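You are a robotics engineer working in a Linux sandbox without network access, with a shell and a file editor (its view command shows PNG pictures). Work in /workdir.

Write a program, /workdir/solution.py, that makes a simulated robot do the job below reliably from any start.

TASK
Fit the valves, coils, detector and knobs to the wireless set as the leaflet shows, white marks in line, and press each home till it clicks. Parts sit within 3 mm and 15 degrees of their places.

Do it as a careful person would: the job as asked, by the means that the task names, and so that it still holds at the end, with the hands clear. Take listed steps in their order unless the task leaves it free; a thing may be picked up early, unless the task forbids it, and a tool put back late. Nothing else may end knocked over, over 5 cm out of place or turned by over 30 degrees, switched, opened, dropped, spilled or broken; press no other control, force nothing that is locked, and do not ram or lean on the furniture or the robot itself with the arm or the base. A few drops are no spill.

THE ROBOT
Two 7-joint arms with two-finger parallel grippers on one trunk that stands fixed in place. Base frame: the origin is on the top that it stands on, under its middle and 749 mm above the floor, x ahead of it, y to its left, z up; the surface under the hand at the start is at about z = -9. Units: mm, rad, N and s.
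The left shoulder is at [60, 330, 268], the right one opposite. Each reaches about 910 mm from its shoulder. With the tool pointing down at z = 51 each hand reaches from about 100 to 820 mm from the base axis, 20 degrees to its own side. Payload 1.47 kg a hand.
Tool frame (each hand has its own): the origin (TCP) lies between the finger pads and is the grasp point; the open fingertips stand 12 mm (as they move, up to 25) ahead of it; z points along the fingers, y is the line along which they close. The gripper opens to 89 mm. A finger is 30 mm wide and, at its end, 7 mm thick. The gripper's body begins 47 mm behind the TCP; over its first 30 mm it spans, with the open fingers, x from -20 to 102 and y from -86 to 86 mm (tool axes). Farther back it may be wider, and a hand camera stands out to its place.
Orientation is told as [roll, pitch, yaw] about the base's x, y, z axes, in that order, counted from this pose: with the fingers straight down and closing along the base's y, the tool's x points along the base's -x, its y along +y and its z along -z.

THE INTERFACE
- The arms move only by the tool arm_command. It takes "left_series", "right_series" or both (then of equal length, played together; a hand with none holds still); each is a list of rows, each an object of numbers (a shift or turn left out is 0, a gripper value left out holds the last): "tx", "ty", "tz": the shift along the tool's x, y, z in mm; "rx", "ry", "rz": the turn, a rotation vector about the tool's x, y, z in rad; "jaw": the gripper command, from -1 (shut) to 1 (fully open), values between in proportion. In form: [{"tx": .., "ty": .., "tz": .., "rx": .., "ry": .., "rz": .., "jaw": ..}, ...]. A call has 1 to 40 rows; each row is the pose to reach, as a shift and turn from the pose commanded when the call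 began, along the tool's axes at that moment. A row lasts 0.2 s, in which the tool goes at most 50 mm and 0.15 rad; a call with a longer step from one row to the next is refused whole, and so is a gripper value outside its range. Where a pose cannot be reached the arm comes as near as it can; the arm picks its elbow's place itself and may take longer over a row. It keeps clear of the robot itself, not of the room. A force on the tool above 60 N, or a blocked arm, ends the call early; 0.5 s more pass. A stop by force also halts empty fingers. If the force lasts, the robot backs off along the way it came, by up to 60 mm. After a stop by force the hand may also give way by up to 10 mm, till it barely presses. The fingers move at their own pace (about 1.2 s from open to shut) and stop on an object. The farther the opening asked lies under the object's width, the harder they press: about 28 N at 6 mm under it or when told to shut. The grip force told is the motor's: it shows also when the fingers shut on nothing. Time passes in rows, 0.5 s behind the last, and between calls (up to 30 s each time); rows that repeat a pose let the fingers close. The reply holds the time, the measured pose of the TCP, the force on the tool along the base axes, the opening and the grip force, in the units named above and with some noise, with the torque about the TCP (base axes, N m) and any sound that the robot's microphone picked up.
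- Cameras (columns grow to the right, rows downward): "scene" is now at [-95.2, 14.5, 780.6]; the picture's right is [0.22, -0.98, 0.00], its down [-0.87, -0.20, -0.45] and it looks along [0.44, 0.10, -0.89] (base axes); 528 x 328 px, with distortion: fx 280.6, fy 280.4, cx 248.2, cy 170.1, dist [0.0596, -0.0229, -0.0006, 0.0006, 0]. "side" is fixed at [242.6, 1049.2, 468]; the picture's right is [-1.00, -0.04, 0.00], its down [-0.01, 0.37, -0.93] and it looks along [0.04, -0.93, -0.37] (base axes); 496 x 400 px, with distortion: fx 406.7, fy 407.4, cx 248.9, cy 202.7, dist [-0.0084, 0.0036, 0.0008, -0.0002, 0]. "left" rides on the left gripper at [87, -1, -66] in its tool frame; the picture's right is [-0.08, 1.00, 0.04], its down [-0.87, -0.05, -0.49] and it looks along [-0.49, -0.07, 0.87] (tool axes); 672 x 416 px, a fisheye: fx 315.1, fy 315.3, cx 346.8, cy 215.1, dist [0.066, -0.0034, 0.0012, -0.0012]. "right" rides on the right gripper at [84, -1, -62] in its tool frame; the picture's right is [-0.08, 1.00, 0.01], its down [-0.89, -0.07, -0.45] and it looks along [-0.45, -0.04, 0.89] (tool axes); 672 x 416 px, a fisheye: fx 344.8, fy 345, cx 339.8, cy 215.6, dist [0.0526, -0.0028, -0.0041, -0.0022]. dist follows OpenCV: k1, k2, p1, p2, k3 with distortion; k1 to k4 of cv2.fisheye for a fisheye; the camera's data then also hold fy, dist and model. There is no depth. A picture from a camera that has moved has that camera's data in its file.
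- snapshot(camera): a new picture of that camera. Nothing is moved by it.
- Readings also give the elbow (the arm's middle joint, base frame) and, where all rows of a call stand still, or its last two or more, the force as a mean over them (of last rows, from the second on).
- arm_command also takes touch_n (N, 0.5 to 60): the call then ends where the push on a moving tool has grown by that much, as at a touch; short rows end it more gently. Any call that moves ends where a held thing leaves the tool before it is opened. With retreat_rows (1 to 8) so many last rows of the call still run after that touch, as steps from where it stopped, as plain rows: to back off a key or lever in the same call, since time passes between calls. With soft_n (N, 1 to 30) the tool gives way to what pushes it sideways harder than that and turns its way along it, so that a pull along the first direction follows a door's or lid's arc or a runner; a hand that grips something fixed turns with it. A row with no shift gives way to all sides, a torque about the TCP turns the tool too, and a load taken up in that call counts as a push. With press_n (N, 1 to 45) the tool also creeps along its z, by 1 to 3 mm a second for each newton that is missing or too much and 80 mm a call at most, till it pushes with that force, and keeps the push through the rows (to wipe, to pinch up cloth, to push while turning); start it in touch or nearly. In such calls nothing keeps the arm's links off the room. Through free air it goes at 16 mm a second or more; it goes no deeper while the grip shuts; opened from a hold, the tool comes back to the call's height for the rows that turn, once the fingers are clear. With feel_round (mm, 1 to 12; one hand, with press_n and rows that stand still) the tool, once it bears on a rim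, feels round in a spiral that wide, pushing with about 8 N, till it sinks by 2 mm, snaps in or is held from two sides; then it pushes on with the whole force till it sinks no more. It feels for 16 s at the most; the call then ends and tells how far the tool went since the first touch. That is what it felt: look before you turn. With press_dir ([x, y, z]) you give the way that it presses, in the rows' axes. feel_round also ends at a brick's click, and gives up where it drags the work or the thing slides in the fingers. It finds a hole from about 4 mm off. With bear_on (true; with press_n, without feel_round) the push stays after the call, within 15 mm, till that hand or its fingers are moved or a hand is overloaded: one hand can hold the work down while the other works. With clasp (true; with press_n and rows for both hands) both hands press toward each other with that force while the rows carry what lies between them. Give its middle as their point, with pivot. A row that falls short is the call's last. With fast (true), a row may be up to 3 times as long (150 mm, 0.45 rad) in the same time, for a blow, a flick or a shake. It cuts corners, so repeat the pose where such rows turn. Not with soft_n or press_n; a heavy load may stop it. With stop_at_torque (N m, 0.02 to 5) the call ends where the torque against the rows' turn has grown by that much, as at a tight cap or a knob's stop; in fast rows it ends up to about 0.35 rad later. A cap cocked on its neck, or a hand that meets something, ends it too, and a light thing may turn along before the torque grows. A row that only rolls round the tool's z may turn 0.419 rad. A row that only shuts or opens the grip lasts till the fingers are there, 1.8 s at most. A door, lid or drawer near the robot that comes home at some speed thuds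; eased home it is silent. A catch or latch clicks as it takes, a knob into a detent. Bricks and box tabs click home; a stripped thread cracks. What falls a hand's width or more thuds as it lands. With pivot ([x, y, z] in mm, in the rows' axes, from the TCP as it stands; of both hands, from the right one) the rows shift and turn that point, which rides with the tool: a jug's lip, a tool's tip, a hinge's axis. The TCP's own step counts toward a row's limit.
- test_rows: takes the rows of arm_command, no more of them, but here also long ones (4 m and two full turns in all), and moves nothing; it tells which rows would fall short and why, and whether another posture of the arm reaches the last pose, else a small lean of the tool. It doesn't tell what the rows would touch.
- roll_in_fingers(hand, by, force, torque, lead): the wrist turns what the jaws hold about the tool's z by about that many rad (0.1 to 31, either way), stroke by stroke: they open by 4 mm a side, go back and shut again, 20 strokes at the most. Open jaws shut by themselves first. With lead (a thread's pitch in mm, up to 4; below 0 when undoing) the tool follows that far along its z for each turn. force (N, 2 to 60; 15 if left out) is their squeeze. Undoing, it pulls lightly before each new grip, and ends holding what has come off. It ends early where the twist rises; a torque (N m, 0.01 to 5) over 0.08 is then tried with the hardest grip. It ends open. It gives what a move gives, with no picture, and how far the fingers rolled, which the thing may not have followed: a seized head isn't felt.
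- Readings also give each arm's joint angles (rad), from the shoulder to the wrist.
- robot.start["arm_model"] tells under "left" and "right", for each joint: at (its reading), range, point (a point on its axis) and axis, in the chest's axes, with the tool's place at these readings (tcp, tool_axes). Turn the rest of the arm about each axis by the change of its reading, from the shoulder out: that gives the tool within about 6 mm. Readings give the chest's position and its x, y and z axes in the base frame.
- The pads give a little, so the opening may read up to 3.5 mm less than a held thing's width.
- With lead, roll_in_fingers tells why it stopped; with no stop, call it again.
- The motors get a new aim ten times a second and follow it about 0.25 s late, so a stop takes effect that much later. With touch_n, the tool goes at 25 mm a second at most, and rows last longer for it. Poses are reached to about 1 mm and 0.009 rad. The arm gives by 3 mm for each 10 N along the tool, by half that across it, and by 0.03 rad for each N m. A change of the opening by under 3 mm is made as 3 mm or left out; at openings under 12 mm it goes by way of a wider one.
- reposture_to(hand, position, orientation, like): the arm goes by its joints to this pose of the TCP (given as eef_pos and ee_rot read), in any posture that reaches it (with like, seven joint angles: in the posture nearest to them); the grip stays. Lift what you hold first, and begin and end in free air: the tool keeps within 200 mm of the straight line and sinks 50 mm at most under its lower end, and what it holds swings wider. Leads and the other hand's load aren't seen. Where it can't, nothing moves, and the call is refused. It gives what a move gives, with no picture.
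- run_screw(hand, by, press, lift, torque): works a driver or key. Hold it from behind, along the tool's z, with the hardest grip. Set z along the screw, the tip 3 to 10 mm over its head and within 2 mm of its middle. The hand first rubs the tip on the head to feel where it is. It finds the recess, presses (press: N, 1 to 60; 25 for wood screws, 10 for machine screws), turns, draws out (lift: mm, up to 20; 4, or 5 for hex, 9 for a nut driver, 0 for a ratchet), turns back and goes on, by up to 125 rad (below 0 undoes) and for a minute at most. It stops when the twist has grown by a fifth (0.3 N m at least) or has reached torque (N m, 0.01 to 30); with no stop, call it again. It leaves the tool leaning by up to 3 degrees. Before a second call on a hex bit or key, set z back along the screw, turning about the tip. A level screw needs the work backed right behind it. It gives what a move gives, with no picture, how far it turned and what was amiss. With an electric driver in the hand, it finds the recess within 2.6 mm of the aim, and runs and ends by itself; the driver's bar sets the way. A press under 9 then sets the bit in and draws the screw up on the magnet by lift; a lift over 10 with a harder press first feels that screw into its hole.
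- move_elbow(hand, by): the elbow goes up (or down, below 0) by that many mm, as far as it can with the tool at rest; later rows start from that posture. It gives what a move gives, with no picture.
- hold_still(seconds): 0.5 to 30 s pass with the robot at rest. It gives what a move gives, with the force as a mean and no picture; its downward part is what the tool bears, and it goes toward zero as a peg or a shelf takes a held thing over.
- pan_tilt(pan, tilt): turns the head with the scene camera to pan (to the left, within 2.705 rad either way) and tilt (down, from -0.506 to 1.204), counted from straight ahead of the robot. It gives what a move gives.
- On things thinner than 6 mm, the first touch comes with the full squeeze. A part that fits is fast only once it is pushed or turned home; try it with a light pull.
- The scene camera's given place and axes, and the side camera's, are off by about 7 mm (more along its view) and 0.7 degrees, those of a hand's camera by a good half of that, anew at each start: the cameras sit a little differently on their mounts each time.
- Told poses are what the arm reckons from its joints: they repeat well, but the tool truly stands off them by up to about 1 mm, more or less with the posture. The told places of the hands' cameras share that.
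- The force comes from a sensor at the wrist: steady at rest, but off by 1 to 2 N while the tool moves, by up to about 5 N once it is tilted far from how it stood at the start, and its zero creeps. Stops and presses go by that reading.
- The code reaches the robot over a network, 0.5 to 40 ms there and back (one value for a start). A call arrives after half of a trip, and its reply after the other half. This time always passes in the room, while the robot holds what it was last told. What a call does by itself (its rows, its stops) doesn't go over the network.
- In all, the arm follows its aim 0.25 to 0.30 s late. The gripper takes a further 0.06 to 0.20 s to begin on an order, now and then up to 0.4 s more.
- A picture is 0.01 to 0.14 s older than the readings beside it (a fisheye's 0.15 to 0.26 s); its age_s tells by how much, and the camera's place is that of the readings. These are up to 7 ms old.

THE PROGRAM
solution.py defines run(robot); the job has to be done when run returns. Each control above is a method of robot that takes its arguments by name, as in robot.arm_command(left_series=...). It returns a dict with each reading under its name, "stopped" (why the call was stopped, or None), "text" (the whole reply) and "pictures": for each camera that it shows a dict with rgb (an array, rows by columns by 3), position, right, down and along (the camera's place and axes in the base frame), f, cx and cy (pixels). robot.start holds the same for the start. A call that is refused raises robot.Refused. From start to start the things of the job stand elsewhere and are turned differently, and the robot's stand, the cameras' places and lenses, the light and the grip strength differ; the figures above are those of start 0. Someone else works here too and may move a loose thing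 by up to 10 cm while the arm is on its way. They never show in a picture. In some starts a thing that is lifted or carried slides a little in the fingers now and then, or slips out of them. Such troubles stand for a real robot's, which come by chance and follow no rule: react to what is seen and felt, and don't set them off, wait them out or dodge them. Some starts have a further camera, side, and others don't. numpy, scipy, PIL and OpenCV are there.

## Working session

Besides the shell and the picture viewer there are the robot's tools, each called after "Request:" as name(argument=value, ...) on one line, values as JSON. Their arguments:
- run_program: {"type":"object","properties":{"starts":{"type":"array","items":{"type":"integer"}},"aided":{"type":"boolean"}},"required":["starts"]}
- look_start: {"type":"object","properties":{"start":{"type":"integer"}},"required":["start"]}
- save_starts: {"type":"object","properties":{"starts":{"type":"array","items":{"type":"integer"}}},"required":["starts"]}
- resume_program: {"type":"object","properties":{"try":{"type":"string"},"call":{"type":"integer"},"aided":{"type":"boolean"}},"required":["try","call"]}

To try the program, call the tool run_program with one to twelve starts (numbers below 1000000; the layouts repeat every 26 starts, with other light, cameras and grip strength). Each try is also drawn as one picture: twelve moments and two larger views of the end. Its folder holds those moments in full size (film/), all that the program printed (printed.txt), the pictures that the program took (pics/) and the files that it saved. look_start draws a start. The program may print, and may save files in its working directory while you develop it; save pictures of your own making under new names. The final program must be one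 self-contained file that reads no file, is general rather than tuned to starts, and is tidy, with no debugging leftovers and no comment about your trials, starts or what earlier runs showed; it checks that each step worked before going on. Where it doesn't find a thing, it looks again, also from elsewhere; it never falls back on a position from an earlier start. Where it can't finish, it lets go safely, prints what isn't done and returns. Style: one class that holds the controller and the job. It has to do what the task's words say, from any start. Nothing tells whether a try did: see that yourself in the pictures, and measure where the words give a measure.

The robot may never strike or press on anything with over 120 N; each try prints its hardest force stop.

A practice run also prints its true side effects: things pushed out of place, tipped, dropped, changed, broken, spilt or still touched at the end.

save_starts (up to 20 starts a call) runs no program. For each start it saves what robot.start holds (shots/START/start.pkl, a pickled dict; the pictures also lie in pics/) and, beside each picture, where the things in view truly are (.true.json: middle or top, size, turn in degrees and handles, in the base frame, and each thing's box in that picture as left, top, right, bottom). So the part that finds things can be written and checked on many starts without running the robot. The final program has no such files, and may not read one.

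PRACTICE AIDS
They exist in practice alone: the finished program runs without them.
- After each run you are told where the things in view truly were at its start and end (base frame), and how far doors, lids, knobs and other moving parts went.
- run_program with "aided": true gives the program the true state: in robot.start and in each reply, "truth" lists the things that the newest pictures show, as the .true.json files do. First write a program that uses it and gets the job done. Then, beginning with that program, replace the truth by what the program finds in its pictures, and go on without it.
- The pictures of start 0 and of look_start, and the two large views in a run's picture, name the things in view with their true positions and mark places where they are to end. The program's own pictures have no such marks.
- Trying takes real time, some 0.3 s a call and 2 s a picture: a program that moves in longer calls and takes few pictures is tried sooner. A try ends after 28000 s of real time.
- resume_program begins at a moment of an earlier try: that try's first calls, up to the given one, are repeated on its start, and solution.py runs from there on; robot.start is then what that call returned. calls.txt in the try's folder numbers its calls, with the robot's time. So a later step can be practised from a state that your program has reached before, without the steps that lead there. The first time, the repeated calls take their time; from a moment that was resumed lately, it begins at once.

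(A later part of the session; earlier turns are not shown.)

```bash
cd /workdir; cat src/h_job.py
```

```text
    # ------------------------------------------------------------ handling a part

    def holds(self, hand, part, slack=np.inf):
        squeezes = self.reading[hand + "_gripper_force"] > 3
        return squeezes and abs(self.opening(hand) - part.grips.width) < slack

    def at_seat(self, part):
        distance, angle = apart(part.pose, self.seats(part))
        return bool(((distance < 3) & (angle < deg(15))).any())

    def take(self, part):
        """Finds a part and picks it up, or first drags it clear if it lies too close to something."""
        self.locate(part)
        if part.name == "small knob":
            self.find_foot(part)
        part.grips = part.grip_kinds[-1 if part.pose[2, 2] < -0.7 else 0]
        if part.marked and stands(part):
            self.read_mark(part)
        plan = self.plan_transfer(part)
        keep(self, part)  # DEV
        if plan.taking > 11 + 9 * part.moves:
            part.missed_at.append(apply(part.pose, part.middle))
            if self.drag(part):
                return
        if np.isinf(plan.cost):
            raise RuntimeError("no hand can take it where it lies")
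        print("PLAN", part.name, plan.hand, plan.final, round(plan.cost, 1), plan.dbg, part.pose[:3, 3], plan.goal[:3, 3])  # DEV
        hand = plan.hand
        self.set_jaw(hand, part.grips.width + 2 * PLAY)
        self.travel(hand, plan.over_part)
        self.confirm(part, self.look(hand))
        tool = part.pose @ plan.grip
        self.move(hand, self.lifted(tool, 35), step=15)
        touched = self.move(hand, tool, step=8, touch_n=7)
        if apart(self.tool(hand), tool)[0] < 3.5:
            if touched:
                self.rise(hand, 1)
            self.set_jaw(hand, part.grips.width - 9)
        if not self.holds(hand, part, slack=4.5):
            self.mishaps.append((hand, plan.over_part))
            part.missed_at.append(apply(part.pose, part.middle))
            self.set_jaw(hand, part.grips.width + 2 * PLAY)
            raise RuntimeError("the fingers missed it")
        grip = inverse(self.tool(hand)) @ part.pose
        grip[1, 3] = inverse(plan.grip)[1, 3]
        self.held = Record(hand=hand, part=part, grip=grip)
        if part.astray and self.rise(hand, 12, step=2, touch_n=7):
            part.missed_at.append(apply(part.pose, part.middle))
            part.fitted = self.at_seat(part)
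            self.let_go(part.pose)
            raise RuntimeError("it does not come away")
        self.rise(hand, LIFT, step=12)
        self.measure_grip(self.look(hand))

    def touch(self, part, points, move, opening=0):
        """Sets the fingertips on a point, best the first, with room for a move; gives the hand."""
        options = []
        for hand, (index, point) in itertools.product(HANDS, enumerate(points)):
            tools, fall = shift(point) @ fingertip_poses(opening), (point[2] - self.table - 5) * move.any()
            balls, others = hand_balls(opening, opening, self.mount[hand]), self.obstacles(hand, part)
            beside = point[2] < self.table + 6
            cost, postures = self.reach(hand, tools, balls, self.obstacles(hand) if beside else others, LIFT)
            for share in 0.5, 1:
                good = np.isfinite(cost)
                later = shift(share * (move - fall * Z)) @ tools[good]
                cost[good] = np.maximum(cost[good], self.reach(hand, later, balls, others, LIFT)[0])
            cost += 15 * (1 + tools[:, 2, 2]) + 1.5 * index
            options.append((cost.min(), hand, postures[cost.argmin()], tools[cost.argmin()]))
        cost, hand, posture, tool = min(options, key=lambda option: option[0])
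        if np.isinf(cost):
            return None
        self.set_jaw(hand, opening)
        self.travel(hand, posture)
        self.mishaps.append((hand, posture))
        self.move(hand, self.lifted(tool, 30), step=8, touch_n=4)
        if not self.move(hand, self.lifted(tool, 3), step=2.5, touch_n=3):
            self.move(hand, shift(-8 * Z) @ tool, step=1.5, touch_n=3)
        return hand

    def drag(self, part):
        """Draws a part nearer or into the open with the fingertips; tells if it could.

        By turns they bear on top of it or rake it from behind; what would roll is always raked.
        On the large coil they stand a little apart, so as not to wedge in its hole.
        """
        hull, middle, waist = apply(part.pose, part.hull), apply(part.pose, part.middle), part.grips.waist
        along = {"coil": (waist, 18, 2 * waist - 18), "valve": (14, waist)}.get(part.kind, [14])
        on_top = apply(part.pose, np.outer(along, Z))
        on_top[:, 2] = hull[:, 2].max()
        on_top[0, 2] -= 8 * (part.kind == "coil")
        rolls = part.kind in ("knob", "valve") and abs(part.pose[2, 2]) < 0.7
        rakes = times_missed(part, middle) % 2 == (part.kind == "knob")
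        for move in self.drags(part, rolls):
            points, way, opening = on_top, unit(move), 14 * (part.name == "orange coil")
            if rakes or rolls and abs(way @ part.pose[:3, 2]) < 0.97:
                points = middle - np.outer(((middle - hull) @ way).max() + np.array([9, 20, 33]), way)
                points[:, 2], move, opening = self.table + 5, min(norm(move) + 10, 70) * way, 0
            hand = self.touch(part, points, move, opening)
            if hand:
                say("drag" if points is on_top else "rake", part.name, move.round(), self.aim[hand][:3, 2])  # DEV
                self.move(hand, shift(move) @ self.aim[hand], step=4, press_n=5 if points is on_top else 3,
                          press_dir=(-self.aim[hand][2, :3]).tolist())
                self.set_jaw(hand, opening / 2)
                self.rise(hand, LIFT)
                part.pose, part.moves = shift(move) @ part.pose, part.moves + 0.3
                return True
        return False

    def measure_grip(self, view):
        """Checks how the part lies in the fingers, and finds it anew if it has slid or swung in them."""
        held, part = self.held, self.held.part
        if not self.holds(held.hand, part):
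            raise RuntimeError("it slipped out of the fingers")
        was = view.tool @ held.grip  # DEV
        pose = pose_in_hand(view, part, held.grip)
        if part.kind == "valve" and stands(part):
            angle, plainness = mark_angle([view], part, pose, self.scale)
            print("  mark in hand", np.degrees(angle), plainness)  # DEV
            if plainness > 0.3:
                pose = pose @ turn(angle * Z)
        print("grip", (inverse(view.tool) @ pose - held.grip)[:3, 3], np.degrees(rotation_of(inverse(view.tool) @ pose @ inverse(held.grip))), off(part, pose))  # DEV
        dump("grip", view, part, was, pose, self.deck, self.scale)  # DEV
        held.grip = inverse(view.tool) @ pose

    def let_go(self, pose):
        """Opens the fingers on a part that now rests in a pose, and lifts them clear."""
        hand, part, self.held = self.held.hand, self.held.part, None
        part.pose = pose
        self.set_jaw(hand, part.grips.width + 2 * PLAY)
        self.rise(hand, LIFT, step=12)

    def deliver(self, part):
        """Carries the held part to its seat, or to a spot from which it can be taken better."""
        plan = self.plan_transfer(part)
        if np.isinf(plan.cost):
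            self.put_away()
            raise RuntimeError("there is no place to bring it to")
        print("GOAL", part.name, plan.final, round(plan.cost, 1), plan.goal[:3, 3])  # DEV
        self.travel(plan.hand, plan.over_goal)
        view = self.look(plan.hand)
        self.measure_grip(view)
        if plan.final:
            self.insert(part, plan.hand, self.follow_set(view) @ plan.goal)
        else:
            self.set_down(part, plan.hand, plan.goal)

    def set_down(self, part, hand, goal):
        tool = goal @ inverse(self.held.grip)
        if self.move(hand, shift(8 * Z) @ tool, step=8, touch_n=5):
            self.measure_grip(self.look(hand))
            self.furniture.append(obstacle("unknown", box(goal[:3, 3], np.full(3, 40))))
            raise RuntimeError("something lies where it was to be put down")
        self.move(hand, shift(-5 * Z) @ tool, step=1, touch_n=3)
        part.moves, part.misses, part.astray = part.moves + 1, 0, False
        self.let_go(goal)

    def press(self, part, hand, home, idle):
        """Presses down ever harder, giving way sideways, till the part clicks or the fingers slide.

        Gives how far the tool has stayed above the height at which the part would be home.
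        """
        for _ in range(30):
            force = self.force(hand) - idle
            left = self.tool(hand)[2, 3] - home
            if left < -4.5 or force[2] > (8 if part.fitted else 48 if left < 7 else 22):
                break
            if self.move(hand, shift(np.r_[0.15 * force[:2], -1.5]) @ self.aim[hand], rest=2):
                break
        say("PRESS", part.name, part.fitted, round(force[2]), round(left, 1)) if not part.fitted else print("PRESS", part.name, force, left)  # DEV
        self.move(hand, self.tool(hand), step=4)
        return left

    def line_up(self, hand, tool):
        """Brings the tool to a pose close by, making up for what the arm falls short."""
        for _ in range(3):
            self.move(hand, tool, step=4, rest=1)
            self.aim[hand] = self.tool(hand)
            if norm((self.aim[hand] - tool)[:2, 3]) < 0.5:
                break

    def feel_in(self, part, hand, tool):
        """Sets the held part lightly on its seat, on one spot after another, till it sinks in."""
        for offset in probes() @ frame(tool[:3, 1], Z, 0)[:3, :2].T:
            self.line_up(hand, shift(offset + (part.entry + 4) * Z) @ tool)
            self.move(hand, shift(offset + (part.entry - 6) * Z) @ tool, step=1.5, touch_n=5)
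            depth = part.entry + (tool - self.tool(hand))[2, 3]
            print("probe", offset[:2], round(depth, 1))  # DEV
            if depth > 3.5:
                return True
            self.rise(hand, 5, step=4)
            if depth < -3.5:
                break
        return False

    def insert(self, part, hand, goal):
        """Lines the held part up over its seat, feels it in and presses it home."""
        if part.kind == "valve":
            goal = goal @ turn(deg((0, 5, -5)[part.misses % 3]) * Z)
        self.move(hand, shift((part.entry + HOVER) * Z) @ goal @ inverse(self.held.grip), step=12, touch_n=7)
        view, idle = self.look(hand), self.force(hand)
        self.measure_grip(view)
        goal = self.follow_set(view) @ goal
        tool = goal @ inverse(self.held.grip)
        left = self.press(part, hand, tool[2, 3], idle) if self.feel_in(part, hand, tool) else part.entry
        if left > 7 and not part.fitted:
            part.misses += 1
            raise RuntimeError("it did not find its way in")
        part.seated = True
        self.let_go(goal)

    def press_from_above(self, part):
        """Presses a part that sits in its seat but has not clicked, with the shut fingertips."""
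        part.seated, part.astray = False, True
        top = apply(part.pose, part.hull[:, 2].max() * Z)
        hand = self.touch(part, [top], np.zeros(3))
        if not hand:
            raise RuntimeError("no hand can press it")
        fingertips = apply(self.tool(hand), grid((-15, 15), (-7, 7), [tip_ahead(0)]))[:, 2].min()
        self.press(part, hand, self.tool(hand)[2, 3] + top[2] - fingertips, self.force(hand))
        self.rise(hand, LIFT)
        if not part.fitted:
            raise RuntimeError("it does not click")

    def floor_under(self, part, pose):
        """The pose in which a part comes to lie if it sinks straight down from a pose."""
        height = max((floor.height for floor in self.floors() if distance_to(floor.sides, pose[:2, 3]) < 10),
                     default=self.table)
        return shift((height - apply(pose, part.hull)[:, 2].min()) * Z) @ pose

    def back_off(self):
        """After a failed step: gives up a part that has left the fingers, and lifts a low hand."""
        held = self.held
        if held and not self.holds(held.hand, held.part):
            held.part.astray = True
            self.let_go(self.floor_under(held.part, self.tool(held.hand) @ held.grip))
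        for hand in HANDS:
            if self.tool(hand)[2, 3] < 180:
                self.rise(hand, 40, step=12)

    def put_away(self):
        """Lowers the held part till it rests on something, and lets it go."""
        hand, part, grip = self.held.hand, self.held.part, self.held.grip
        self.move(hand, self.floor_under(part, self.tool(hand) @ grip) @ inverse(grip), step=8, touch_n=4)
        part.astray = True
        self.let_go(self.tool(hand) @ grip)

    # ------------------------------------------------------------ the whole job

    def next_step(self, part):
        if self.held:
            self.deliver(part)
        elif part.seated:
            self.press_from_above(part)
        else:
            self.take(part)

    def fit_part(self, part):
        """Takes one step after another with a part till it has clicked home, or leaves it be."""
        for _ in range(24):
            if part.fitted:
                break
            try:
                self.next_step(part)
            except LookupError as trouble:
                say("LOST", part.name, repr(trouble)[:90])  # DEV
                part.trouble = trouble
                break
            except (RuntimeError, ValueError, self.robot.Refused) as trouble:
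                say("TROUBLE", part.name, str(trouble)[:90] if isinstance(trouble, RuntimeError) else _tb.format_exc()[-600:])  # DEV
                self.troubles = getattr(self, "troubles", 0) + 1  # DEV
                part.trouble = trouble
                self.back_off()
                assert self.troubles < 14, "stuck"  # DEV
        if self.held:
            self.put_away()

    def withdraw(self):
        """Lets go and parks the arms; one that finds no way there is lifted clear."""
        if self.held:
            self.put_away()
        for hand in HANDS:
            try:
                self.park(hand)
            except (RuntimeError, TimeoutError):
                self.rise(hand, 60)

    def run(self):
        try:
            self.take_stock()
            for part in 2 * self.parts:
                self.fit_part(part)
        except (RuntimeError, TimeoutError, ValueError, self.robot.Refused) as trouble:
            print(f"The job is not done: {trouble}.")
        self.withdraw()
        for part in self.parts:
            if not part.fitted:
                print(f"The {part.name} is not fitted: {part.trouble}.")
                say("NOT FITTED", part.name)  # DEV


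def run(robot):
    WirelessSetJob(robot).run()
```

```bash
cd /workdir; cat src/b1_things.py src/d_const.py; sed -n 1,110p src/e_motion.py
```

```text
# ---------------------------------------------------------------- the things, at nominal size

# Lightness, red over green and yellow over blue, as logarithms against the table top.
TONE_AXES = np.float32([[0.3, 0.3, 0.3], [0.9, -0.9, 0], [0.5, 0.5, -1]])
TONES = {"white": (0.4, 0, -0.1), "black": (-0.82, 0, -0.1), "deck": (-0.55, 0, -0.12),
         "red": (-0.5, 0.85, 0.4), "yellow": (-0.25, 0.1, 1.15), "green": (-0.5, -0.7, -0.05),
         "blue": (-0.38, -0.35, -0.92), "orange": (-0.35, 0.45, 0.62), "purple": (-0.5, 0.24, -0.55),
         "brown": (-0.52, 0.27, 0.24), "wood": (-0.07, 0.15, 0.3), "brass": (-0.25, 0.15, 0.55),
         "glass": (-0.18, 0, 0), "mirror": (-0.3, 0, -0.05), "metal": (-0.35, -0.02, -0.1),
         "tube": (-0.08, 0, -0.1), "hole": (-0.7, 0, 0)}
VALVE_SOCKETS = {"red": (-56, 44, 0), "yellow": (6, 44, 0), "green": (68, 44, 0), "blue": (130, 44, 0)}
PLUG_SOCKETS = {"white": (-56, -36, 12.7), "purple": (-125, -36, 12.7), "orange": (-125, 44, 12.7)}
DIALS = (14, -38, 0), (130, -38, 0)
SMALL_SHAFT = (72, -38, 0)
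COIL_RADII = {"purple": 23, "orange": 29}
DECK_HEIGHT = 66.8


def solid(material, points, edged=True, hides=True):
    """A convex piece of a thing: edged if its outline shows, hides if it covers what is behind."""
    return Record(material=material, points=points, edged=edged,
                  faces=faces_of(points) if hides else None)


def mark(material, points):
    return solid(material, points, hides=False)


def scaled(model, scale):
    return [solid(piece.material, piece.points * scale, piece.edged, piece.faces is not None)
            for piece in model]


def set_model():
    """The set, from the middle of its deck, with y towards the row of valves."""
    model = [solid("deck", box((0, 0, -0.3), (336, 166, 0.2)), edged=False, hides=False)]
    for colour, at in VALVE_SOCKETS.items():
        model += [mark(colour, lathe([(24.5, 0.2)], at)),
                  solid("black", lathe([(18, 0), (18, 16.2)], at, sides=16), edged=False),
                  mark("white", lathe([(18.5, 16.7)], at)), mark("black", lathe([(15.4, 16.8)], at)),
                  mark("white", box(at - 23.2 * Y + 0.4 * Z, (2.6, 13.9, 0)))]
    for colour, at in PLUG_SOCKETS.items():
        pin = 16 if colour == "white" else 9
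        model.append(solid(colour, box(at - 6.35 * Z, (2 * pin + 22, 22, 12.7), 0.5)))
        model += [mark("black", lathe([(2.25, 0.05)], at + x * X, sides=12)) for x in (-pin, pin)]
    for at in DIALS:
        model.append(mark("white", np.array([(0, 23.45, 0), (-4.3, 32.2, 0), (4.3, 32.2, 0)]) + at))
        model += [mark("white", apply(turn(deg(angle) * Z), box(26 * Y, (1.2, 4.3, 0))) + at)
                  for angle in range(-120, 121, 15) if angle]
    return model


def pins(half_span):
    return [solid("brass", lathe([(2, 0), (2, -10), (1.2, -12)], x * X, sides=12))
            for x in (-half_span, half_span)]


def tuning_knob_model():
    return [solid("black", lathe([(22, 0), (22, 3), (20.5, 4.6), (14, 5.7)])),
            solid("black", lathe([(13.6, 5.5), (13.6, 23), (12.8, 24)])),
            mark("white", box((0, 6, 24.2), (2.6, 9.5, 0))),
            mark("white", box((0, 18.2, 5.6), (2.6, 8.1, 0)))]


def small_knob_model():
    return [solid("brown", lathe([(12, 0), (12, 21.4), (8, 23.4)]))]


def detector_model():
    posts = [solid("brass", box((x, 0, 23.5), (5, 16, 19), 0.8)) for x in (-17.5, 17.5)]
    tube = solid("tube", lathe([(7, -15), (7, 15)], 24 * Z, axis=0, sides=12), edged=False)
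    return [solid("black", box(7 * Z, (50, 18, 14), 0.8)), tube] + posts + pins(16)


def coil_model(colour, radius):
    middle, half = (radius + 12) * Z, 6 + radius / 15
    ring = [(radius - 0.6, -half), (radius, 1 - half), (radius, half - 1), (radius - 0.6, half)]
    holes = [mark("hole", lathe([(radius - 12, 1.01 * y)], middle, axis=1)) for y in (-half, half)]
    return [solid(colour, lathe(ring, middle, axis=1)),
            solid("black", box(7 * Z, (34, 18, 14), 0.8))] + holes + pins(9)


def valve_model(colour):
    bulb = [(13.3, 30), (17.5, 54), (18, 60), (17.8, 66), (15.6, 73), (13, 77), (8, 81), (2, 83)]
    return [solid(colour, lathe([(13.3, 0), (14.8, 1.5), (14.8, 30)])),
            solid("mirror", lathe(bulb[4:], sides=24), edged=False),
            solid("metal", lathe([(6.8, 43), (6.8, 69)], sides=12)),
            mark("glass", lathe(bulb, sides=24))]


def resting(hull, tilt, turns, height=0.0):
    """Poses in which a thing rests at a height, so tilted, with its middle over the origin."""
    tipped = turn(deg(tilt) * X)
    points = apply(tipped, hull)
    foot = np.r_[(points.min(0) + points.max(0))[:2] / 2, points[:, 2].min() - height]
    return turn(np.outer(turns, Z)) @ shift(-foot) @ tipped


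def make_thing(name, model, scale, rests, **more):
    model = scaled(model, scale)
    points = np.concatenate([piece.points for piece in model])
    outward = unit(grid(*[(-1, -0.4, 0, 0.4, 1)] * 3))
    hull = points[np.unique((points @ outward.T).argmax(0))]
    return Record(name=name, model=model, hull=hull, middle=(hull.min(0) + hull.max(0)) / 2,
                  rests=[resting(hull, *rest) for rest in rests], pose=None, **more)


def stands(thing):
    return thing.pose[2, 2] > 0.9


def times_missed(part, place):
    """How often the fingers have failed to take a part at a place."""
    return sum(norm(place - at) < 15 for at in part.missed_at)


def make_blocks(scale):
    turns = circle(30) / 2
    return [make_thing("valve block", [solid("wood", box(0, (125, 130, 12)))], scale, [(0, turns)]),
            make_thing("coil block", [solid("wood", box(0, (150, 80, 20)))], scale,
                       [(0, turns), (90, turns)])]


def grips_for(model, width, waist, sides, leans, bites, twists=(0,)):
    """Tool poses in a part's frame that grip its waist, and a cost for how poor a grip each is."""
    lean, twist, bite, slide = grid(deg(leans), deg(twists), bites, (-10, -5, 0, 5, 10)).T[..., None]
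    tip = tip_ahead(width)
    poses = (shift(waist * Z) @ turn(twist * Y) @ turn(lean * X) @ frame(X, -Z, 0)
             @ shift(slide * X + (bite - tip) * Z))
    pads = grid(np.linspace(-15, 15, 7), (-width / 2 - 2, width / 2 + 2), tip - np.arange(0, 30, 5))
    palm = grid((-18, 0, 18), (-20, 0, 20), [-45])
    points = apply(poses, np.r_[pads, palm])
    bodies = [faces_of(piece.points) for piece in model if np.ptp(piece.points, axis=0).min() > 0]
    free = np.all([distance_to(faces, points).min(1) > 1.5 for faces in bodies], 0)
    cost = 0.004 * slide ** 2 + 0.03 * (max(bites) - bite) ** 2 + abs(twist)
    poses = turn(np.outer(circle(sides), Z))[:, None] @ poses[free]
    return Record(width=width, waist=waist, poses=poses.reshape(-1, 4, 4), cost=np.tile(cost[free, 0], sides))


def squaring(grips):
    """For each grip the turn about the part's axis that brings it to the upper side of the lying part."""
    closing = grips[:, :3, 1] * np.where(grips[:, 2:3, 0] > 0, -1, 1)
    return turn(np.outer(-np.arctan2(closing[:, 1], closing[:, 0]), Z))


def fingertip_poses(opening):
    """Tool poses in which the fingertips touch the origin from above."""
    leans = turn(deg(grid((0, -20, 20), (0, -20, 20, -40, 40, -55, 55), [0])))
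    poses = (frame(heading(circle(12)), -Z, 0)[:, None] @ leans).reshape(-1, 4, 4)
    return poses @ shift(np.sign(poses[:, 2, :3].round(2)) * (15, 7 + opening / 2, tip_ahead(opening)))


def probes():
    """Spots at which to feel for a seat: across and along the line in which the fingers close."""
    spots = grid(range(-4, 5), range(-2, 3)) @ [[1.7, 0], [0.85, 1.5]]
    return spots[np.argsort(norm(spots * (1, 1.6)), kind="stable")[:21]]


def varied(grips, cost, count=10):
    """Indices of the cheapest grips, no two of them turned alike."""
    order = np.argsort(cost)[:np.isfinite(cost).sum()]
    first = np.unique((20 * grips[order, :3, :3]).round().astype(int), axis=0, return_index=True)[1]
    return order[np.sort(first)[:count]]


def make_parts(scale):
    """The parts in the leaflet's order, each with its seat on the deck and how deep it enters.

    rests are the ways in which a part can lie, and rocks tells from what tilt it settles into
    some of them. A knob has a second kind of grip, for when it lies upside down.
    """
    def part(name, model, rests, seat, entry, *grips, rocks=()):
        kind = name.split()[1]
        thing = make_thing(name, model, scale, rests, kind=kind, seat=shift(scale * np.array(seat)),
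                           entry=scale * entry, marked=kind == "valve" or name == "tuning knob",
                           fitted=False, seated=False, astray=False, moves=0, misses=0, missed_at=[],
                           rocks=rocks, trouble="it came loose or was not reached")
        thing.grip_kinds = [grips_for(thing.model, scale * width, scale * waist, *ways)
                            for width, waist, *ways in grips]
        thing.grips = thing.grip_kinds[0]
        return thing

    def either_way(*angles):
        return np.unique(np.outer((-1, 1), angles))

    upright, upside_down, in_block = (0, [0]), (180, [0]), (0, circle(12) / 2, 8 * scale)
    from_top = 12, either_way(0, 15, 30, 45, 55, 70, 90), (-1, 1, 3, 5, 7)
    from_foot = 12, either_way(125, 135, 145, 155, 179), (-1, 1, 3, 5, 7)
    plug_ways = 2, (-120, -90, -70, -55, -45, -35, -25, 0, 25, 55, 70, 90, 120), (4, 7, 10)
    valve_ways = 24, (-115, -90, -70, -55, -40, -25, 0, 25, 45, 70, 90, 115), (3, 7, 11)
    parts = [part("tuning knob", tuning_knob_model(), [(0, circle(18)), (110, circle(18)), upside_down],
                  at + Z, 13.3, (27, 16, *from_top), (44, 1.5, *from_foot), rocks=[45]) for at in DIALS]
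    parts += [part("small knob", small_knob_model(), [upright, (90, circle(6) / 2)],
                   SMALL_SHAFT + Z, 13.3, (24, 14, *from_top), (24, 9, *from_foot), rocks=[25, 110]),
              part("crystal detector", detector_model(), [(90, circle(24)), in_block],
                   PLUG_SOCKETS["white"], 12, (40, 26, *plug_ways))]
    parts += [part(colour + " coil", coil_model(colour, radius), [(91.2, circle(24)), in_block],
                   PLUG_SOCKETS[colour], 12, (2 * radius, radius + 12, *plug_ways, either_way(0, 25, 50)))
              for colour, radius in COIL_RADII.items()]
    return parts + [part(colour + " valve", valve_model(colour), [(87, circle(24)), upright], at, 16.7,
                         (36, 61, *valve_ways)) for colour, at in VALVE_SOCKETS.items()]


# ---------------------------------------------------------------- the job

PARKED = np.array([-1.45, -0.25, 0.0, 1.8, 0.0, 1.6, 0.0])
# What the left camera looks at in a survey (x, y, the picture's turn); the right one mirrors it.
SURVEY = [(150, 540, 270), (480, 520, 270), (760, 330, 180), (720, 0, 180), (450, 200, 180),
          (380, -40, 90), (250, 230, 90), (110, 90, 180)]
LIFT, RUNG, HOVER, PLAY = 55.0, 40.0, 12.0, 4.5


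class WirelessSetJob:
    """The controller and the job. A step that fails raises RuntimeError."""

    def __init__(self, robot):
        self.robot = robot
        self.reading = robot.start
        self.arms = {hand: make_arm(robot.start, hand) for hand in HANDS}
        self.aim = {hand: self.tool(hand) for hand in HANDS}
        self.told_mount = {hand: inverse(self.tool(hand)) @ camera_pose(self.picture(hand))
                           for hand in HANDS}
        self.mount = dict(self.told_mount)
        self.random = np.random.default_rng(1)
        self.table = -5.0
        self.scale = 1.0
        self.deck = self.top = self.plan = None
        self.dead_ends = 0
        self.mishaps = []
        self.furniture = []
        self.parts = []
        self.views = []
        self.held = None

    # ------------------------------------------------------------ readings and calls

    def tool(self, hand):
        pose = shift(self.reading[hand + "_eef_pos"])
        pose[:3, :3] = Rotation.from_euler("xyz", self.reading[hand + "_ee_rot"]).as_matrix()
        return pose @ FINGERS_DOWN

    def posture(self, hand):
        return np.array(self.reading[hand + "_joint angles"])

    def opening(self, hand):
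        return float(np.clip(self.reading[hand + "_gripper_width"], 0, FULL_OPENING))

    def picture(self, camera):
        return self.robot.snapshot(camera=camera)["pictures"][camera]

    def force(self, hand):
        return np.array(self.reading.get(hand + "_mean force", self.reading[hand + "_contact_force"]))

    def call(self, control, **arguments):
        """Uses a control, keeps its readings and listens; returns why it stopped early, if it did."""
        self.reading = getattr(self.robot, control)(**arguments)
        hands = np.array([self.tool(hand) for hand in HANDS])
        for sound in self.reading.get("heard", "").split(", "):
            home = sound in ("snap", "click")
            parts = [part for part in self.parts if part.fitted != home]
            if parts and (home or sound == "pop"):
                nearest = min(parts, key=lambda part: norm((self.deck @ part.seat - hands)[:, :2, 3]).min())
                nearest.fitted = home
        return self.reading["stopped"]

    def series(self, hand, poses):
        change = inverse(self.aim[hand]) @ poses
        rows = np.c_[change[:, :3, 3], rotation_of(change)].tolist()
        return {hand + "_series": [dict(zip(("tx", "ty", "tz", "rx", "ry", "rz"), row)) for row in rows]}

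    def follow(self, hand, poses, **options):
        """Leads the tool through some poses; returns why it stopped early, if it did."""
        stopped = self.call("arm_command", **self.series(hand, poses), **options)
        distance, angle = apart(self.tool(hand), poses[-1])
        strayed = max(distance, 100 * angle) > 3 + 1.2 * norm(self.force(hand))
        self.aim[hand] = self.tool(hand) if stopped or strayed or "press_n" in options else poses[-1]
        return stopped

    def move(self, hand, pose, step=40.0, rest=0, **options):
        """Moves the tool along a straight line and lets it rest there for so many rows."""
        change = inverse(self.aim[hand]) @ pose
        way, rotation = change[:3, 3], rotation_of(change)
        count = int(min(max(norm(way) / step, norm(rotation) / 0.12), 34)) + 1
        done = np.minimum(np.arange(1, count + rest + 1) / count, 1)[:, None]
        return self.follow(hand, self.aim[hand] @ shift(done * way) @ turn(done * rotation), **options)

    def lifted(self, poses, height):
        """Tool poses raised by a height; at the foot of a column they also draw away from it."""
        way = height * Z
        for arm in self.arms.values():
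            away = (poses[..., :3, 3] - arm.points[0]) * (1, 1, 0)
            way = way + unit(away) * np.clip(120 - norm(away), 0, 0.8 * height)[..., None]
        return shift(way) @ poses

    def rise(self, hand, height, **options):
        return self.move(hand, self.lifted(self.aim[hand], height), **options)

    def set_jaw(self, hand, opening):
        jaw = float(np.clip(2 * opening / FULL_OPENING - 1, -1, 1))
        if self.call("arm_command", **{hand + "_series": [{"jaw": jaw}] * 2}):
            self.aim[hand] = self.tool(hand)

    # ------------------------------------------------------------ keeping clear

    def obstacles(self, hand, without=None):
        """All that this hand has to keep clear of while the other arm is parked."""
        other = OTHER[hand]
        places = forward(self.arms[other], PARKED[None])[1][0]
        found = trunk_obstacles(self.arms, self.reading["head pan, tilt"][0], berth=22)
        found.append(obstacle(other, capsule(places[1] - 60 * Z, places[3], 140)))
        found += self.furniture
        return found + [obstacle(part.name, apply(part.pose, part.hull)) for part in self.parts
                        if part.pose is not None and part is not without]

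    def hand_cost(self, poses, balls, obstacles, margin=1.0):
        middles = apply(poses, balls[:, :3])
        cost = crowding(middles, balls[:, 3], balls[:, 4], obstacles, margin)
        lowest = (middles[..., 2] - 1.1 * balls[:, 3]).min(1)
        return np.where(lowest < self.table + margin, np.inf, cost)

    def link_cost(self, hand, postures, obstacles, margin=1.0):
        """A cost for how near the links come to things; infinite where they would touch."""
```

```bash
cd /workdir; cat dev/data.py dev/tdrop.py dev/ed.py dev/lg.sh dev/sm.sh; ls runs | tail -30; ls runs | grep 016
```

```text
import pickle,glob,sys,time,os
from core import *
from mont import mont
np.set_printoptions(precision=2,suppress=True,linewidth=200)
SURVEYS=sorted(glob.glob('/workdir/runs/009_*')+glob.glob('/workdir/runs/010_*'),key=lambda r:r[-3:])
def calls(run):
    f=open(run+'/calls.pk','rb')
    while True:
        try: yield pickle.load(f)
        except Exception: return
def tool_of(r,h):
    P=shift(r[h+'_eef_pos']); P[:3,:3]=Rotation.from_euler('xyz',r[h+'_ee_rot']).as_matrix(); return P@FINGERS_DOWN
def load(run):
    V=[];T={};mount={}
    for i,(n,kw,r) in enumerate(calls(run)):
        if n=='tag': V[-1].tag=r; continue
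        if not isinstance(r,dict): continue
        if n=='start': start=r
        for t in r.get('truth') or []:
            k=t['name']
            if k=='tuning knob' and k in T and norm(np.subtract(T[k]['centre'],t['centre']))>25: k+='2'
            T[k]=t
        if 'left_eef_pos' in r: last=r
        if n=='snapshot' and kw['camera'] in HANDS:
            h=kw['camera']; p=dict(r['pictures'][h]); p['rgb']=cv2.imdecode(p['rgb'],1); t=tool_of(last,h)
            mount.setdefault(h,inverse(t)@camera_pose(p))
            v=make_view(p,h,camera_pose(p)@inverse(mount[h]),last[h+'_gripper_width'],mount[h]); v.tag=None; v.n=i; v.reading=last; V.append(v)
    return Record(views=V,truth=T,mount=mount,start=start)
def untone(t,gain=1):
    return np.clip(np.exp(t@np.linalg.inv(TONE_AXES).T)*gain-10,0,255).astype(np.uint8)[...,::-1]
def true_pose(t): return shift(t['centre'])@turn(deg(t['yaw'])*Z)@turn(deg(t['tilt'])*X)
def true_deck(T):
    t=T['wireless set']; s=t['size'][0]/350
    return shift([*t['centre'][:2],t['foot_top_z'][0]+66.3*s])@turn(deg(t['yaw'])*Z),s
def overlay(v,items,z=2,crop=True,obstacles=(),reach=3):
    im=cv2.resize(np.clip(v.rgb,0,255).astype(np.uint8)[...,::-1],None,fx=z,fy=z,interpolation=cv2.INTER_CUBIC); U=[]
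    for model,pose in items:
        e=edges(v,model,pose,reach,obstacles); u=project(v,e.points); U.append(u)
        for p,g,c in zip(u,e.gaps,e.clear): cv2.circle(im,tuple(np.round((p+.5)*z-.5).astype(int)),1,(0,255,0) if c>.5 and abs(g)<1.2 else (0,0,255),-1)
    U=np.concatenate(U[:1] if crop==1 else U)
    if crop and len(U):
        lo=np.maximum(U.min(0)-25,0).astype(int)*z; hi=(U.max(0)+25).astype(int)*z; im=im[lo[1]:hi[1],lo[0]:hi[0]]
    return im
def loadcal(run):
    D=load(run); D.mounts,D.deck,D.scale,D.top=pickle.load(open(run+'/cal.pk','rb'))
    for v in D.views: v.camera=v.tool@D.mounts[v.hand]
    D.survey=[v for v in D.views if v.tag=='survey']; even_out(D.survey); D.table=D.deck[2,3]-DECK_HEIGHT*D.scale
    return D
from multiprocessing import Pool
cv2.setNumThreads(1)
def offline_job(D):
    st=dict(D.start); R=Record(start=st,snapshot=lambda camera:st); j=WirelessSetJob(R); j.views=[v for v in D.views if v.tag=='survey']; return j
def cal_job(run,tags=(None,'survey','set')):
    D=load(run); j=offline_job(D); j.mount,j.deck,j.scale,j.top=pickle.load(open(run+'/cal.pk','rb')); j.table=j.deck[2,3]-DECK_HEIGHT*j.scale
    for v in D.views: v.camera=v.tool@j.mount[v.hand]
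    j.views=[v for v in D.views if v.tag in tags]; even_out(j.views); j.parts=make_parts(j.scale)
    if not os.path.exists(run+'/furn.pk'): pickle.dump(j.fixed_furniture(),open(run+'/furn.pk','wb'))
    j.furniture=pickle.load(open(run+'/furn.pk','rb'))
    return D,j
import core; core.say=print; core.dump=core.keep=core.off=lambda *a:None
def true_parts(D,j):
    for p,k in zip(j.parts,['tuning knob','tuning knob2']+[p.name for p in j.parts[2:]]):
        p.pose=true_pose(D.truth[k])@shift(-p.middle); p.pose[2,3]+=j.table-apply(p.pose,p.hull)[:,2].min()
    j.furniture+=[obstacle('block',apply(true_pose(t),box(0,np.array(t['size'])))) for k,t in D.truth.items() if 'block' in k]
def dumps(run):
    f=open(run+'/dump.pk','rb')
    while True:
        try: yield pickle.load(f)
        except Exception: return
def rundir(s): return sorted(glob.glob(f'/workdir/runs/{s}' if '_' in str(s) else f'/workdir/runs/*_start{s}'))[-1]
def restore(run,n,at=None):
    """job as it was at the last keep before call n, with the readings of call `at` (default n)"""
    run=rundir(run); k=[d for d in dumps(run) if d[0]=='keep' and d[1]<=n][-1]; last=None
    for i,(nm,kw,r) in enumerate(calls(run)):
        if i==0: st=r
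        if isinstance(r,dict) and 'left_eef_pos' in r: last=r
        if i>=(at or n): break
    j=WirelessSetJob(Record(start=st,snapshot=lambda camera:st)); s=dict(k[3]); P=s.pop('parts'); j.__dict__.update(s); j.reading=last
    j.parts=make_parts(j.scale)
    for p,q in zip(j.parts,P): p.__dict__.update(q)
    return j,j.parts[k[2]]
def view_at(run,n,j):
    for i,(nm,kw,r) in enumerate(calls(rundir(run))):
        if isinstance(r,dict) and 'left_eef_pos' in r: last=r
        if i==n:
            h=kw['camera']; p=dict(r['pictures'][h]); p['rgb']=cv2.imdecode(p['rgb'],1)
            v=make_view(p,h,camera_pose(p)@inverse(j.told_mount[h]),last[h+'_gripper_width'],j.mount[h]); v.truth=r.get('truth'); return v
def nearest(j,hand,q,b=None):
    a=j.arms[hand]; b=j.balls_now(hand) if b is None else b; T,pl,ax=forward(a,np.array(q)[None]); m,r,_=link_balls(pl,ax)
    M=np.r_[apply(T[0],b[:,:3]),m[0]]; R=np.r_[b[:,3],r]; o=[]
    for t in j.obstacles(hand):
        d=distance_to(t.faces,M)-R
        if t.name==hand: d[-4:]=999
        o.append((round(float(d.min())),t.name,int(d.argmin())-len(b)))
    return sorted(o)[:3]
def survey_job(run):
    """job of a full run, with its survey views"""
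    n=[d for d in dumps(rundir(run)) if d[0]=='keep'][0][1]; j,p=restore(run,n); j.views=[]
    for i,(nm,kw,r) in enumerate(calls(rundir(run))):
        if isinstance(r,dict) and 'left_eef_pos' in r: last=r
        if i>=n: break
        if nm=='snapshot' and i>2:
            h=kw['camera']; p=dict(r['pictures'][h]); p['rgb']=cv2.imdecode(p['rgb'],1)
            j.views.append(make_view(p,h,camera_pose(p)@inverse(j.told_mount[h]),last[h+'_gripper_width'],j.mount[h]))
    even_out(j.views); return j
def plan_image(j):
    pl=plan_view(j.views,(-60,-700),(900,700),j.table+10,2)
    im=np.ascontiguousarray(untone(pl.tones+tone([150,150,150]))[::-1,::-1])
    def px(p): return tuple(int(v) for v in ((700-p[1])/2,(900-p[0])/2))
    for o in j.obstacles('left'): cv2.polylines(im,[cv2.convexHull(np.array([px(p) for p in o.points]))],True,(0,255,255),1)
    return im
def state(start,n,at=None):
    r=rundir(start).split('/')[-1]; j,p=restore(r,n,at); f=f'/tmp/plan_{r}.pk'
    if not os.path.exists(f):
        J=survey_job(r); J.find_all([],J.covers()); J.plan.views=J.plan.worth=None; pickle.dump((J.plan,plan_image(J)),open(f,'wb'))
    j.plan,j.image=pickle.load(open(f,'rb')); return j,p
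from data import *
def cases(run):
    r=run.split('/')[-1]; f=f'/tmp/drop_{r}.pk'
    if not os.path.exists(f):
        J=survey_job(r); J.find_all([],J.covers()); out=[]
        for d in dumps(run):
            if d[0]=='drop' and d[5] and len(d[4])>1:
                _,n,k,was,ns,t=d; V=[view_at(r,m,J) for m in ns]
                for v in V:
                    px=project(v,J.plan.points[::3,::3]); bare=(J.plan.seen&(norm(J.plan.tones)<0.1))[::3,::3]&in_frame(v,px)&(sample(uncovered(v,J.furniture,3),px)>0.9)
                    if bare.any(): v.cast=np.median(tone(sample(v.rgb,px))[bare],0)
                out.append((r,n,k,was,V,t))
        pickle.dump(out,open(f,'wb'))
    return pickle.load(open(f,'rb'))
def one(run):
    o=[]
    for r,n,k,was,V,t in cases(run):
        if len(sys.argv)>1 and str(k) not in sys.argv[1]: continue
        j,p=restore(r,n); j.furniture=[f for f in j.furniture if f.name!='fallen']; near=np.r_[was[:2,3],j.deck[2,3]]
        if norm(near[:2]-t['centre'][:2])>140: continue
        t0=time.process_time()
        for floor in j.floors(): j.sightings(p,[floor_plan(V[:1],near-170,near+170,floor,2.5,j.covers())],V[:2])
        R=sorted(getattr(p,'dbg2',[]),key=lambda x:-x[0]*x[1]); dist=lambda P:norm(apply(P,p.middle)-t['centre']); tilt=lambda P:np.degrees(np.arccos(P[2,2].clip(-1,1)))
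        g=[x for x in R if dist(x[2])<8][:2]; b=[x for x in R if dist(x[2])>=8][:2]
        f=lambda L:' '.join(f'[{s:.2f}*{h:.2f} d{dist(P):.0f} t{tilt(P):.0f}]' for s,h,P in L)
        o.append((k,f"{r[-3:]}/{k} t{t['tilt']} {'D' if t['centre'][2]>55 else 'T'} G {f(g)} B {f(b)} {time.process_time()-t0:.0f}s"))
    return o
if __name__=='__main__':
    for k,l in sorted(sum(Pool(2).map(one,sorted(glob.glob('/workdir/runs/016_*'))),[])): print(l)
import glob
def sub(a,b,count=1):
    hits=[f for f in glob.glob('/workdir/src/*.py') if a in open(f).read()]
    n=sum(open(f).read().count(a) for f in hits)
    assert n==count or (count==0 and n),(n,a)
    for f in hits: s=open(f).read(); open(f,'w').write(s.replace(a,b))
def swap(name,text):
    """replace a whole def (function or method) by text"""
    import re
    ind='    ' if text.startswith('    ') or name.startswith('.') else ''; name=name.lstrip('.')
    for f in glob.glob('/workdir/src/*.py'):
        s=open(f).read(); m=re.search(r'^%sdef %s\(.*?(?=\n+(?:^%s\S|^\S|\Z))'%(ind,name,ind),s,re.S|re.M)
        if m:
            rest=s[m.end():]
            open(f,'w').write(s[:m.start()]+(text.rstrip('\n')+rest if text else rest.lstrip('\n'))); return
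    raise KeyError(name)
#!/bin/bash
# usage: lg.sh run pattern before after [nth]
f=$(ls -d /workdir/runs/*_start$1 | tail -1)/log.txt
n=$(grep -n -E "$2" $f | sed -n "${5:-1}p" | cut -d: -f1)
sed -n "$((n-$3)),$((n+$4))p" $f | sed -E 's/stops so far: [0-9]+, the hardest at [0-9]+ N( \|)?//; s/np.float64\(([-0-9]*\.[0-9]{0,2})[^)]*\)/\1/g; s/\{.seconds.: 0.5\}//; s/\(the readings.*//; s/([0-9]\.[0-9]{2})[0-9]+/\1/g; s/the force on the tool changed by as much.*/TOUCH/' | cut -c1-${W:-230}
#!/bin/bash
f=$(ls -d /workdir/runs/*_start$1 | tail -1)/log.txt
grep -v "^  #" $f | sed -E 's/np.float64\(([-0-9]*\.[0-9]{0,2})[^)]*\)/\1/g; s/([0-9]\.[0-9]{2})[0-9]+/\1/g; s/  +/ /g'
025_start355
025_start356
025_start358
025_start359
025_start360
025_start361
026_start361
026_start362
026_start363
026_start366
026_start370
026_start374
026_start381
026_start387
026_start388
026_start392
026_start407
026_start413
027_start416
027_start417
027_start419
027_start420
027_start421
027_start423
027_start424
027_start425
027_start427
027_start428
027_start429
027_start430
016_start157
016_start158
016_start161
016_start165
016_start170
016_start171
016_start176
016_start178
```

```bash
cd /workdir/dev; grep -h "SLID" ../runs/02[3-7]_*/log.txt | awk '{printf "%.2f>%.2f  ", $3, $5}'; echo; ./sm.sh 427 | grep -n -E "^deck|PRESS|TROUBLE|probe|PLAN" | head -60; grep -n -B1 -A1 "^deck" ../runs/027_start427/log.txt | cut -c1-120 | sed -n 30,60p
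```

```text
0.31>0.88  0.08>0.87  0.43>0.90  0.36>0.63  0.66>0.91  0.42>0.82  0.41>0.74  0.44>0.75  0.41>0.78  0.14>0.75  0.42>0.70  0.59>0.89  0.32>0.82  0.59>0.92  0.45>0.77  0.41>0.81  0.15>0.75  0.37>0.92  0.60>0.91  0.61>0.90  0.16>0.85  0.47>0.90  0.51>0.92  0.28>0.75  0.51>0.87  0.38>0.91  0.55>0.94  0.43>0.69  0.24>0.79  0.34>0.91  0.55>0.80  0.43>0.91  0.42>0.69  0.32>0.89  0.38>0.79  0.36>0.77  0.36>0.86  0.51>0.85  0.55>0.83  
5:PLAN tuning knob right True 0.9 (15, 0.2) [ 763.44 -442.93 -1.37] [489.39 33.99 62.43]
13:deck 0.87 [1.01 0.05 0. ]
16:deck 0.86 [ 0.02 -0.31 0. ]
17:probe [0. 0.] 6.2
18:PRESS tuning knob [-3.4 -2.63 17.03] 0.06
22:PLAN tuning knob right True 0.3 (0, 0.1) [ 749.03 -337.82 -1.37] [458.93 -70.77 62.43]
30:deck 0.87 [-1.34 0.07 0.01]
33:deck 0.87 [-0.09 -0.02 0.05]
34:probe [0. 0.] 5.1
35:PRESS tuning knob [-2.98 -1.74 24.83] 0.08
39:PLAN small knob left True 1.7 (30, 0.2) [814.25 69.75 -1.37] [473.37 -18.59 62.5 ]
47:deck 0.87 [ 0.78 0.17 -0.01]
50:deck 0.86 [ 0.12 0.07 -0.01]
51:probe [0. 0.] 6.4
52:PRESS small knob [-3.17 1.68 12.97] 0.09
58:PLAN crystal detector right True 3.5 (35, 1.7) [ 876.34 -213.11 7.1 ] [510.66 96.55 73.49]
66:deck 0.70 [1.25 0.21 0.02]
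69:deck 0.70 [ 0.86 -0.18 0.03]
70:probe [0. 0.] -1.5
71:probe [-1.62 0.5 ] 5.9
72:PRESS crystal detector False 0 5.4
73:PRESS crystal detector [-2.53 1.55 10.1 ] 0.13
76:PLAN purple coil right True 5.4 (70, 1.5) [692.1 -74.89 7.11] [532.01 158.75 73.54]
84:deck 0.56 [-7.95 3.63 0. ]
87:deck 0.35 [ 2.74 -0.82 0.02]
88:probe [0. 0.] -1.5
89:probe [-1.62 0.51] -1.5
90:probe [ 1.62 -0.51] 5.9
91:PRESS purple coil False 22 -5.2
92:PRESS purple coil False 0 -7.8
93:TROUBLE purple coil it does not click
96:PLAN purple coil left True 3.2 (25, 1.9) [547.69 128.49 70. ] [532.01 158.75 73.54]
104:deck 0.77 [-10.45 3.34 0.01]
107:deck 0.74 [-0.2 0.1 0.03]
108:probe [0. 0.] 4.5
109:PRESS purple coil False 20 -6.6
110:PRESS purple coil False 0 -7.6
111:TROUBLE purple coil it does not click
114:PLAN purple coil left True 3.5 (35, 1.7) [526.35 126.26 69.37] [522.31 162.16 73.58]
122:deck 0.82 [0.11 0.28 0.01]
125:deck 0.65 [ 0.09 -0.39 0.04]
126:probe [0. 0.] 6.2
127:PRESS purple coil False 10 -14.6
128:PRESS purple coil False 0 -7.9
129:TROUBLE purple coil it does not click
132:PLAN purple coil right True 0.4 (0, 0.3) [513.74 162.2 81.79] [522.6 162.06 73.64]
134:TROUBLE purple coil it is no longer where it was
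137:PLAN purple coil right True 0.0 (0, 0.0) [514.05 161.37 80.51] [522.6 162.06 73.64]
139:TROUBLE purple coil it is no longer where it was
142:PLAN purple coil right True 0.5 (0, 0.5) [515.01 165.6 82.59] [522.6 162.06 73.64]
144:TROUBLE purple coil it is no longer where it was
147:PLAN purple coil right True 0.0 (0, 0.0) [518.99 158.52 80.51] [522.6 162.06 73.64]
149:TROUBLE purple coil it is no longer where it was
152:PLAN purple coil right True 0.0 (0, 0.0) [517.07 160.05 80.51] [522.6 162.06 73.64]
154:TROUBLE purple coil it is no longer where it was
157:PLAN purple coil right True 0.0 (0, 0.0) [513.15 160.51 81. ] [522.6 162.06 73.64]
159:TROUBLE purple coil it is no longer where it was
162:PLAN purple coil right True 1.3 (0, 1.3) [482.75 182.78 75.41] [522.6 162.06 73.64]
164:TROUBLE purple coil it is no longer where it was
167:PLAN purple coil right True 1.7 (0, 1.6) [517.18 143.95 83.22] [522.6 162.06 73.64]
329:deck 0.7002894549212048 [ 0.86 -0.18  0.03]
330-  #261 line_up/move/follow r t408.0 p[495.3, 102.2, 122.9] F[-0.2, -1.0, -0.6] w37.6 g27.1   cpu 0.8
--
397-grip [0.02 0.11 0.02] [-0.03 -0.    0.04] OFF [-0.1   0.85  1.22] yaw -0.3 tilt 1
398:deck 0.5663921699854922 [-7.95  3.63  0.  ]
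399-  #315 insert/move/follow r t495.1 p[511.3, 165.1, 127.0] F[-0.8, -1.6, -0.1] w43.2 g27.2 {'touch_n': 7} stops so fa
--
403-grip [0.01 0.02 0.01] [-0.03 -0.    0.03] OFF [0.37 0.89 1.13] yaw 0.2 tilt 0
404:deck 0.3534630952158848 [ 2.74 -0.82  0.02]
405-  #318 line_up/move/follow r t497.5 p[511.4, 164.7, 119.9] F[-0.5, -1.9, 0.2] w43.2 g27.3  stops so far: 1, the hard
--
488-grip [0.02 0.25 0.  ] [-0. -0.  0.] OFF [0.6  6.38 0.87] yaw -9.0 tilt 43
489:deck 0.7736031808045317 [-10.45   3.34   0.01]
490-  #386 insert/move/follow l t599.1 p[540.4, 158.4, 143.2] F[0.2, 0.2, -0.7] w43.2 g23.8 {'touch_n': 7} stops so far:
--
494-grip [0.02 0.2  0.01] [-0.  0.  0.] OFF [1.23 6.29 1.41] yaw -9.0 tilt 43
495:deck 0.7457358964153915 [-0.2   0.1   0.03]
496-  #389 line_up/move/follow l t602.3 p[540.5, 158.2, 134.9] F[0.2, -0.2, -0.8] w43.2 g23.7  stops so far: 1, the hard
--
566-grip [-0.1  -0.11 -0.11] [ 0. -0. -0.] OFF [-4.93  1.27  0.82] yaw 171.5 tilt 23
567:deck 0.8249164760588678 [0.11 0.28 0.01]
568-  #449 insert/move/follow l t700.4 p[540.5, 156.3, 134.4] F[0.1, -0.1, -0.5] w44.9 g24.1 {'touch_n': 7} stops so far
--
572-grip [-0.05  0.04 -0.06] [ 0. -0. -0.] OFF [-4.42  0.88  0.81] yaw 171.0 tilt 23
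573:deck 0.6590903543404456 [ 0.09 -0.39  0.04]
574-  #452 line_up/move/follow l t704.0 p[540.9, 156.2, 126.2] F[0.5, 0.1, -1.0] w44.9 g24.3  stops so far: 1, the harde
```

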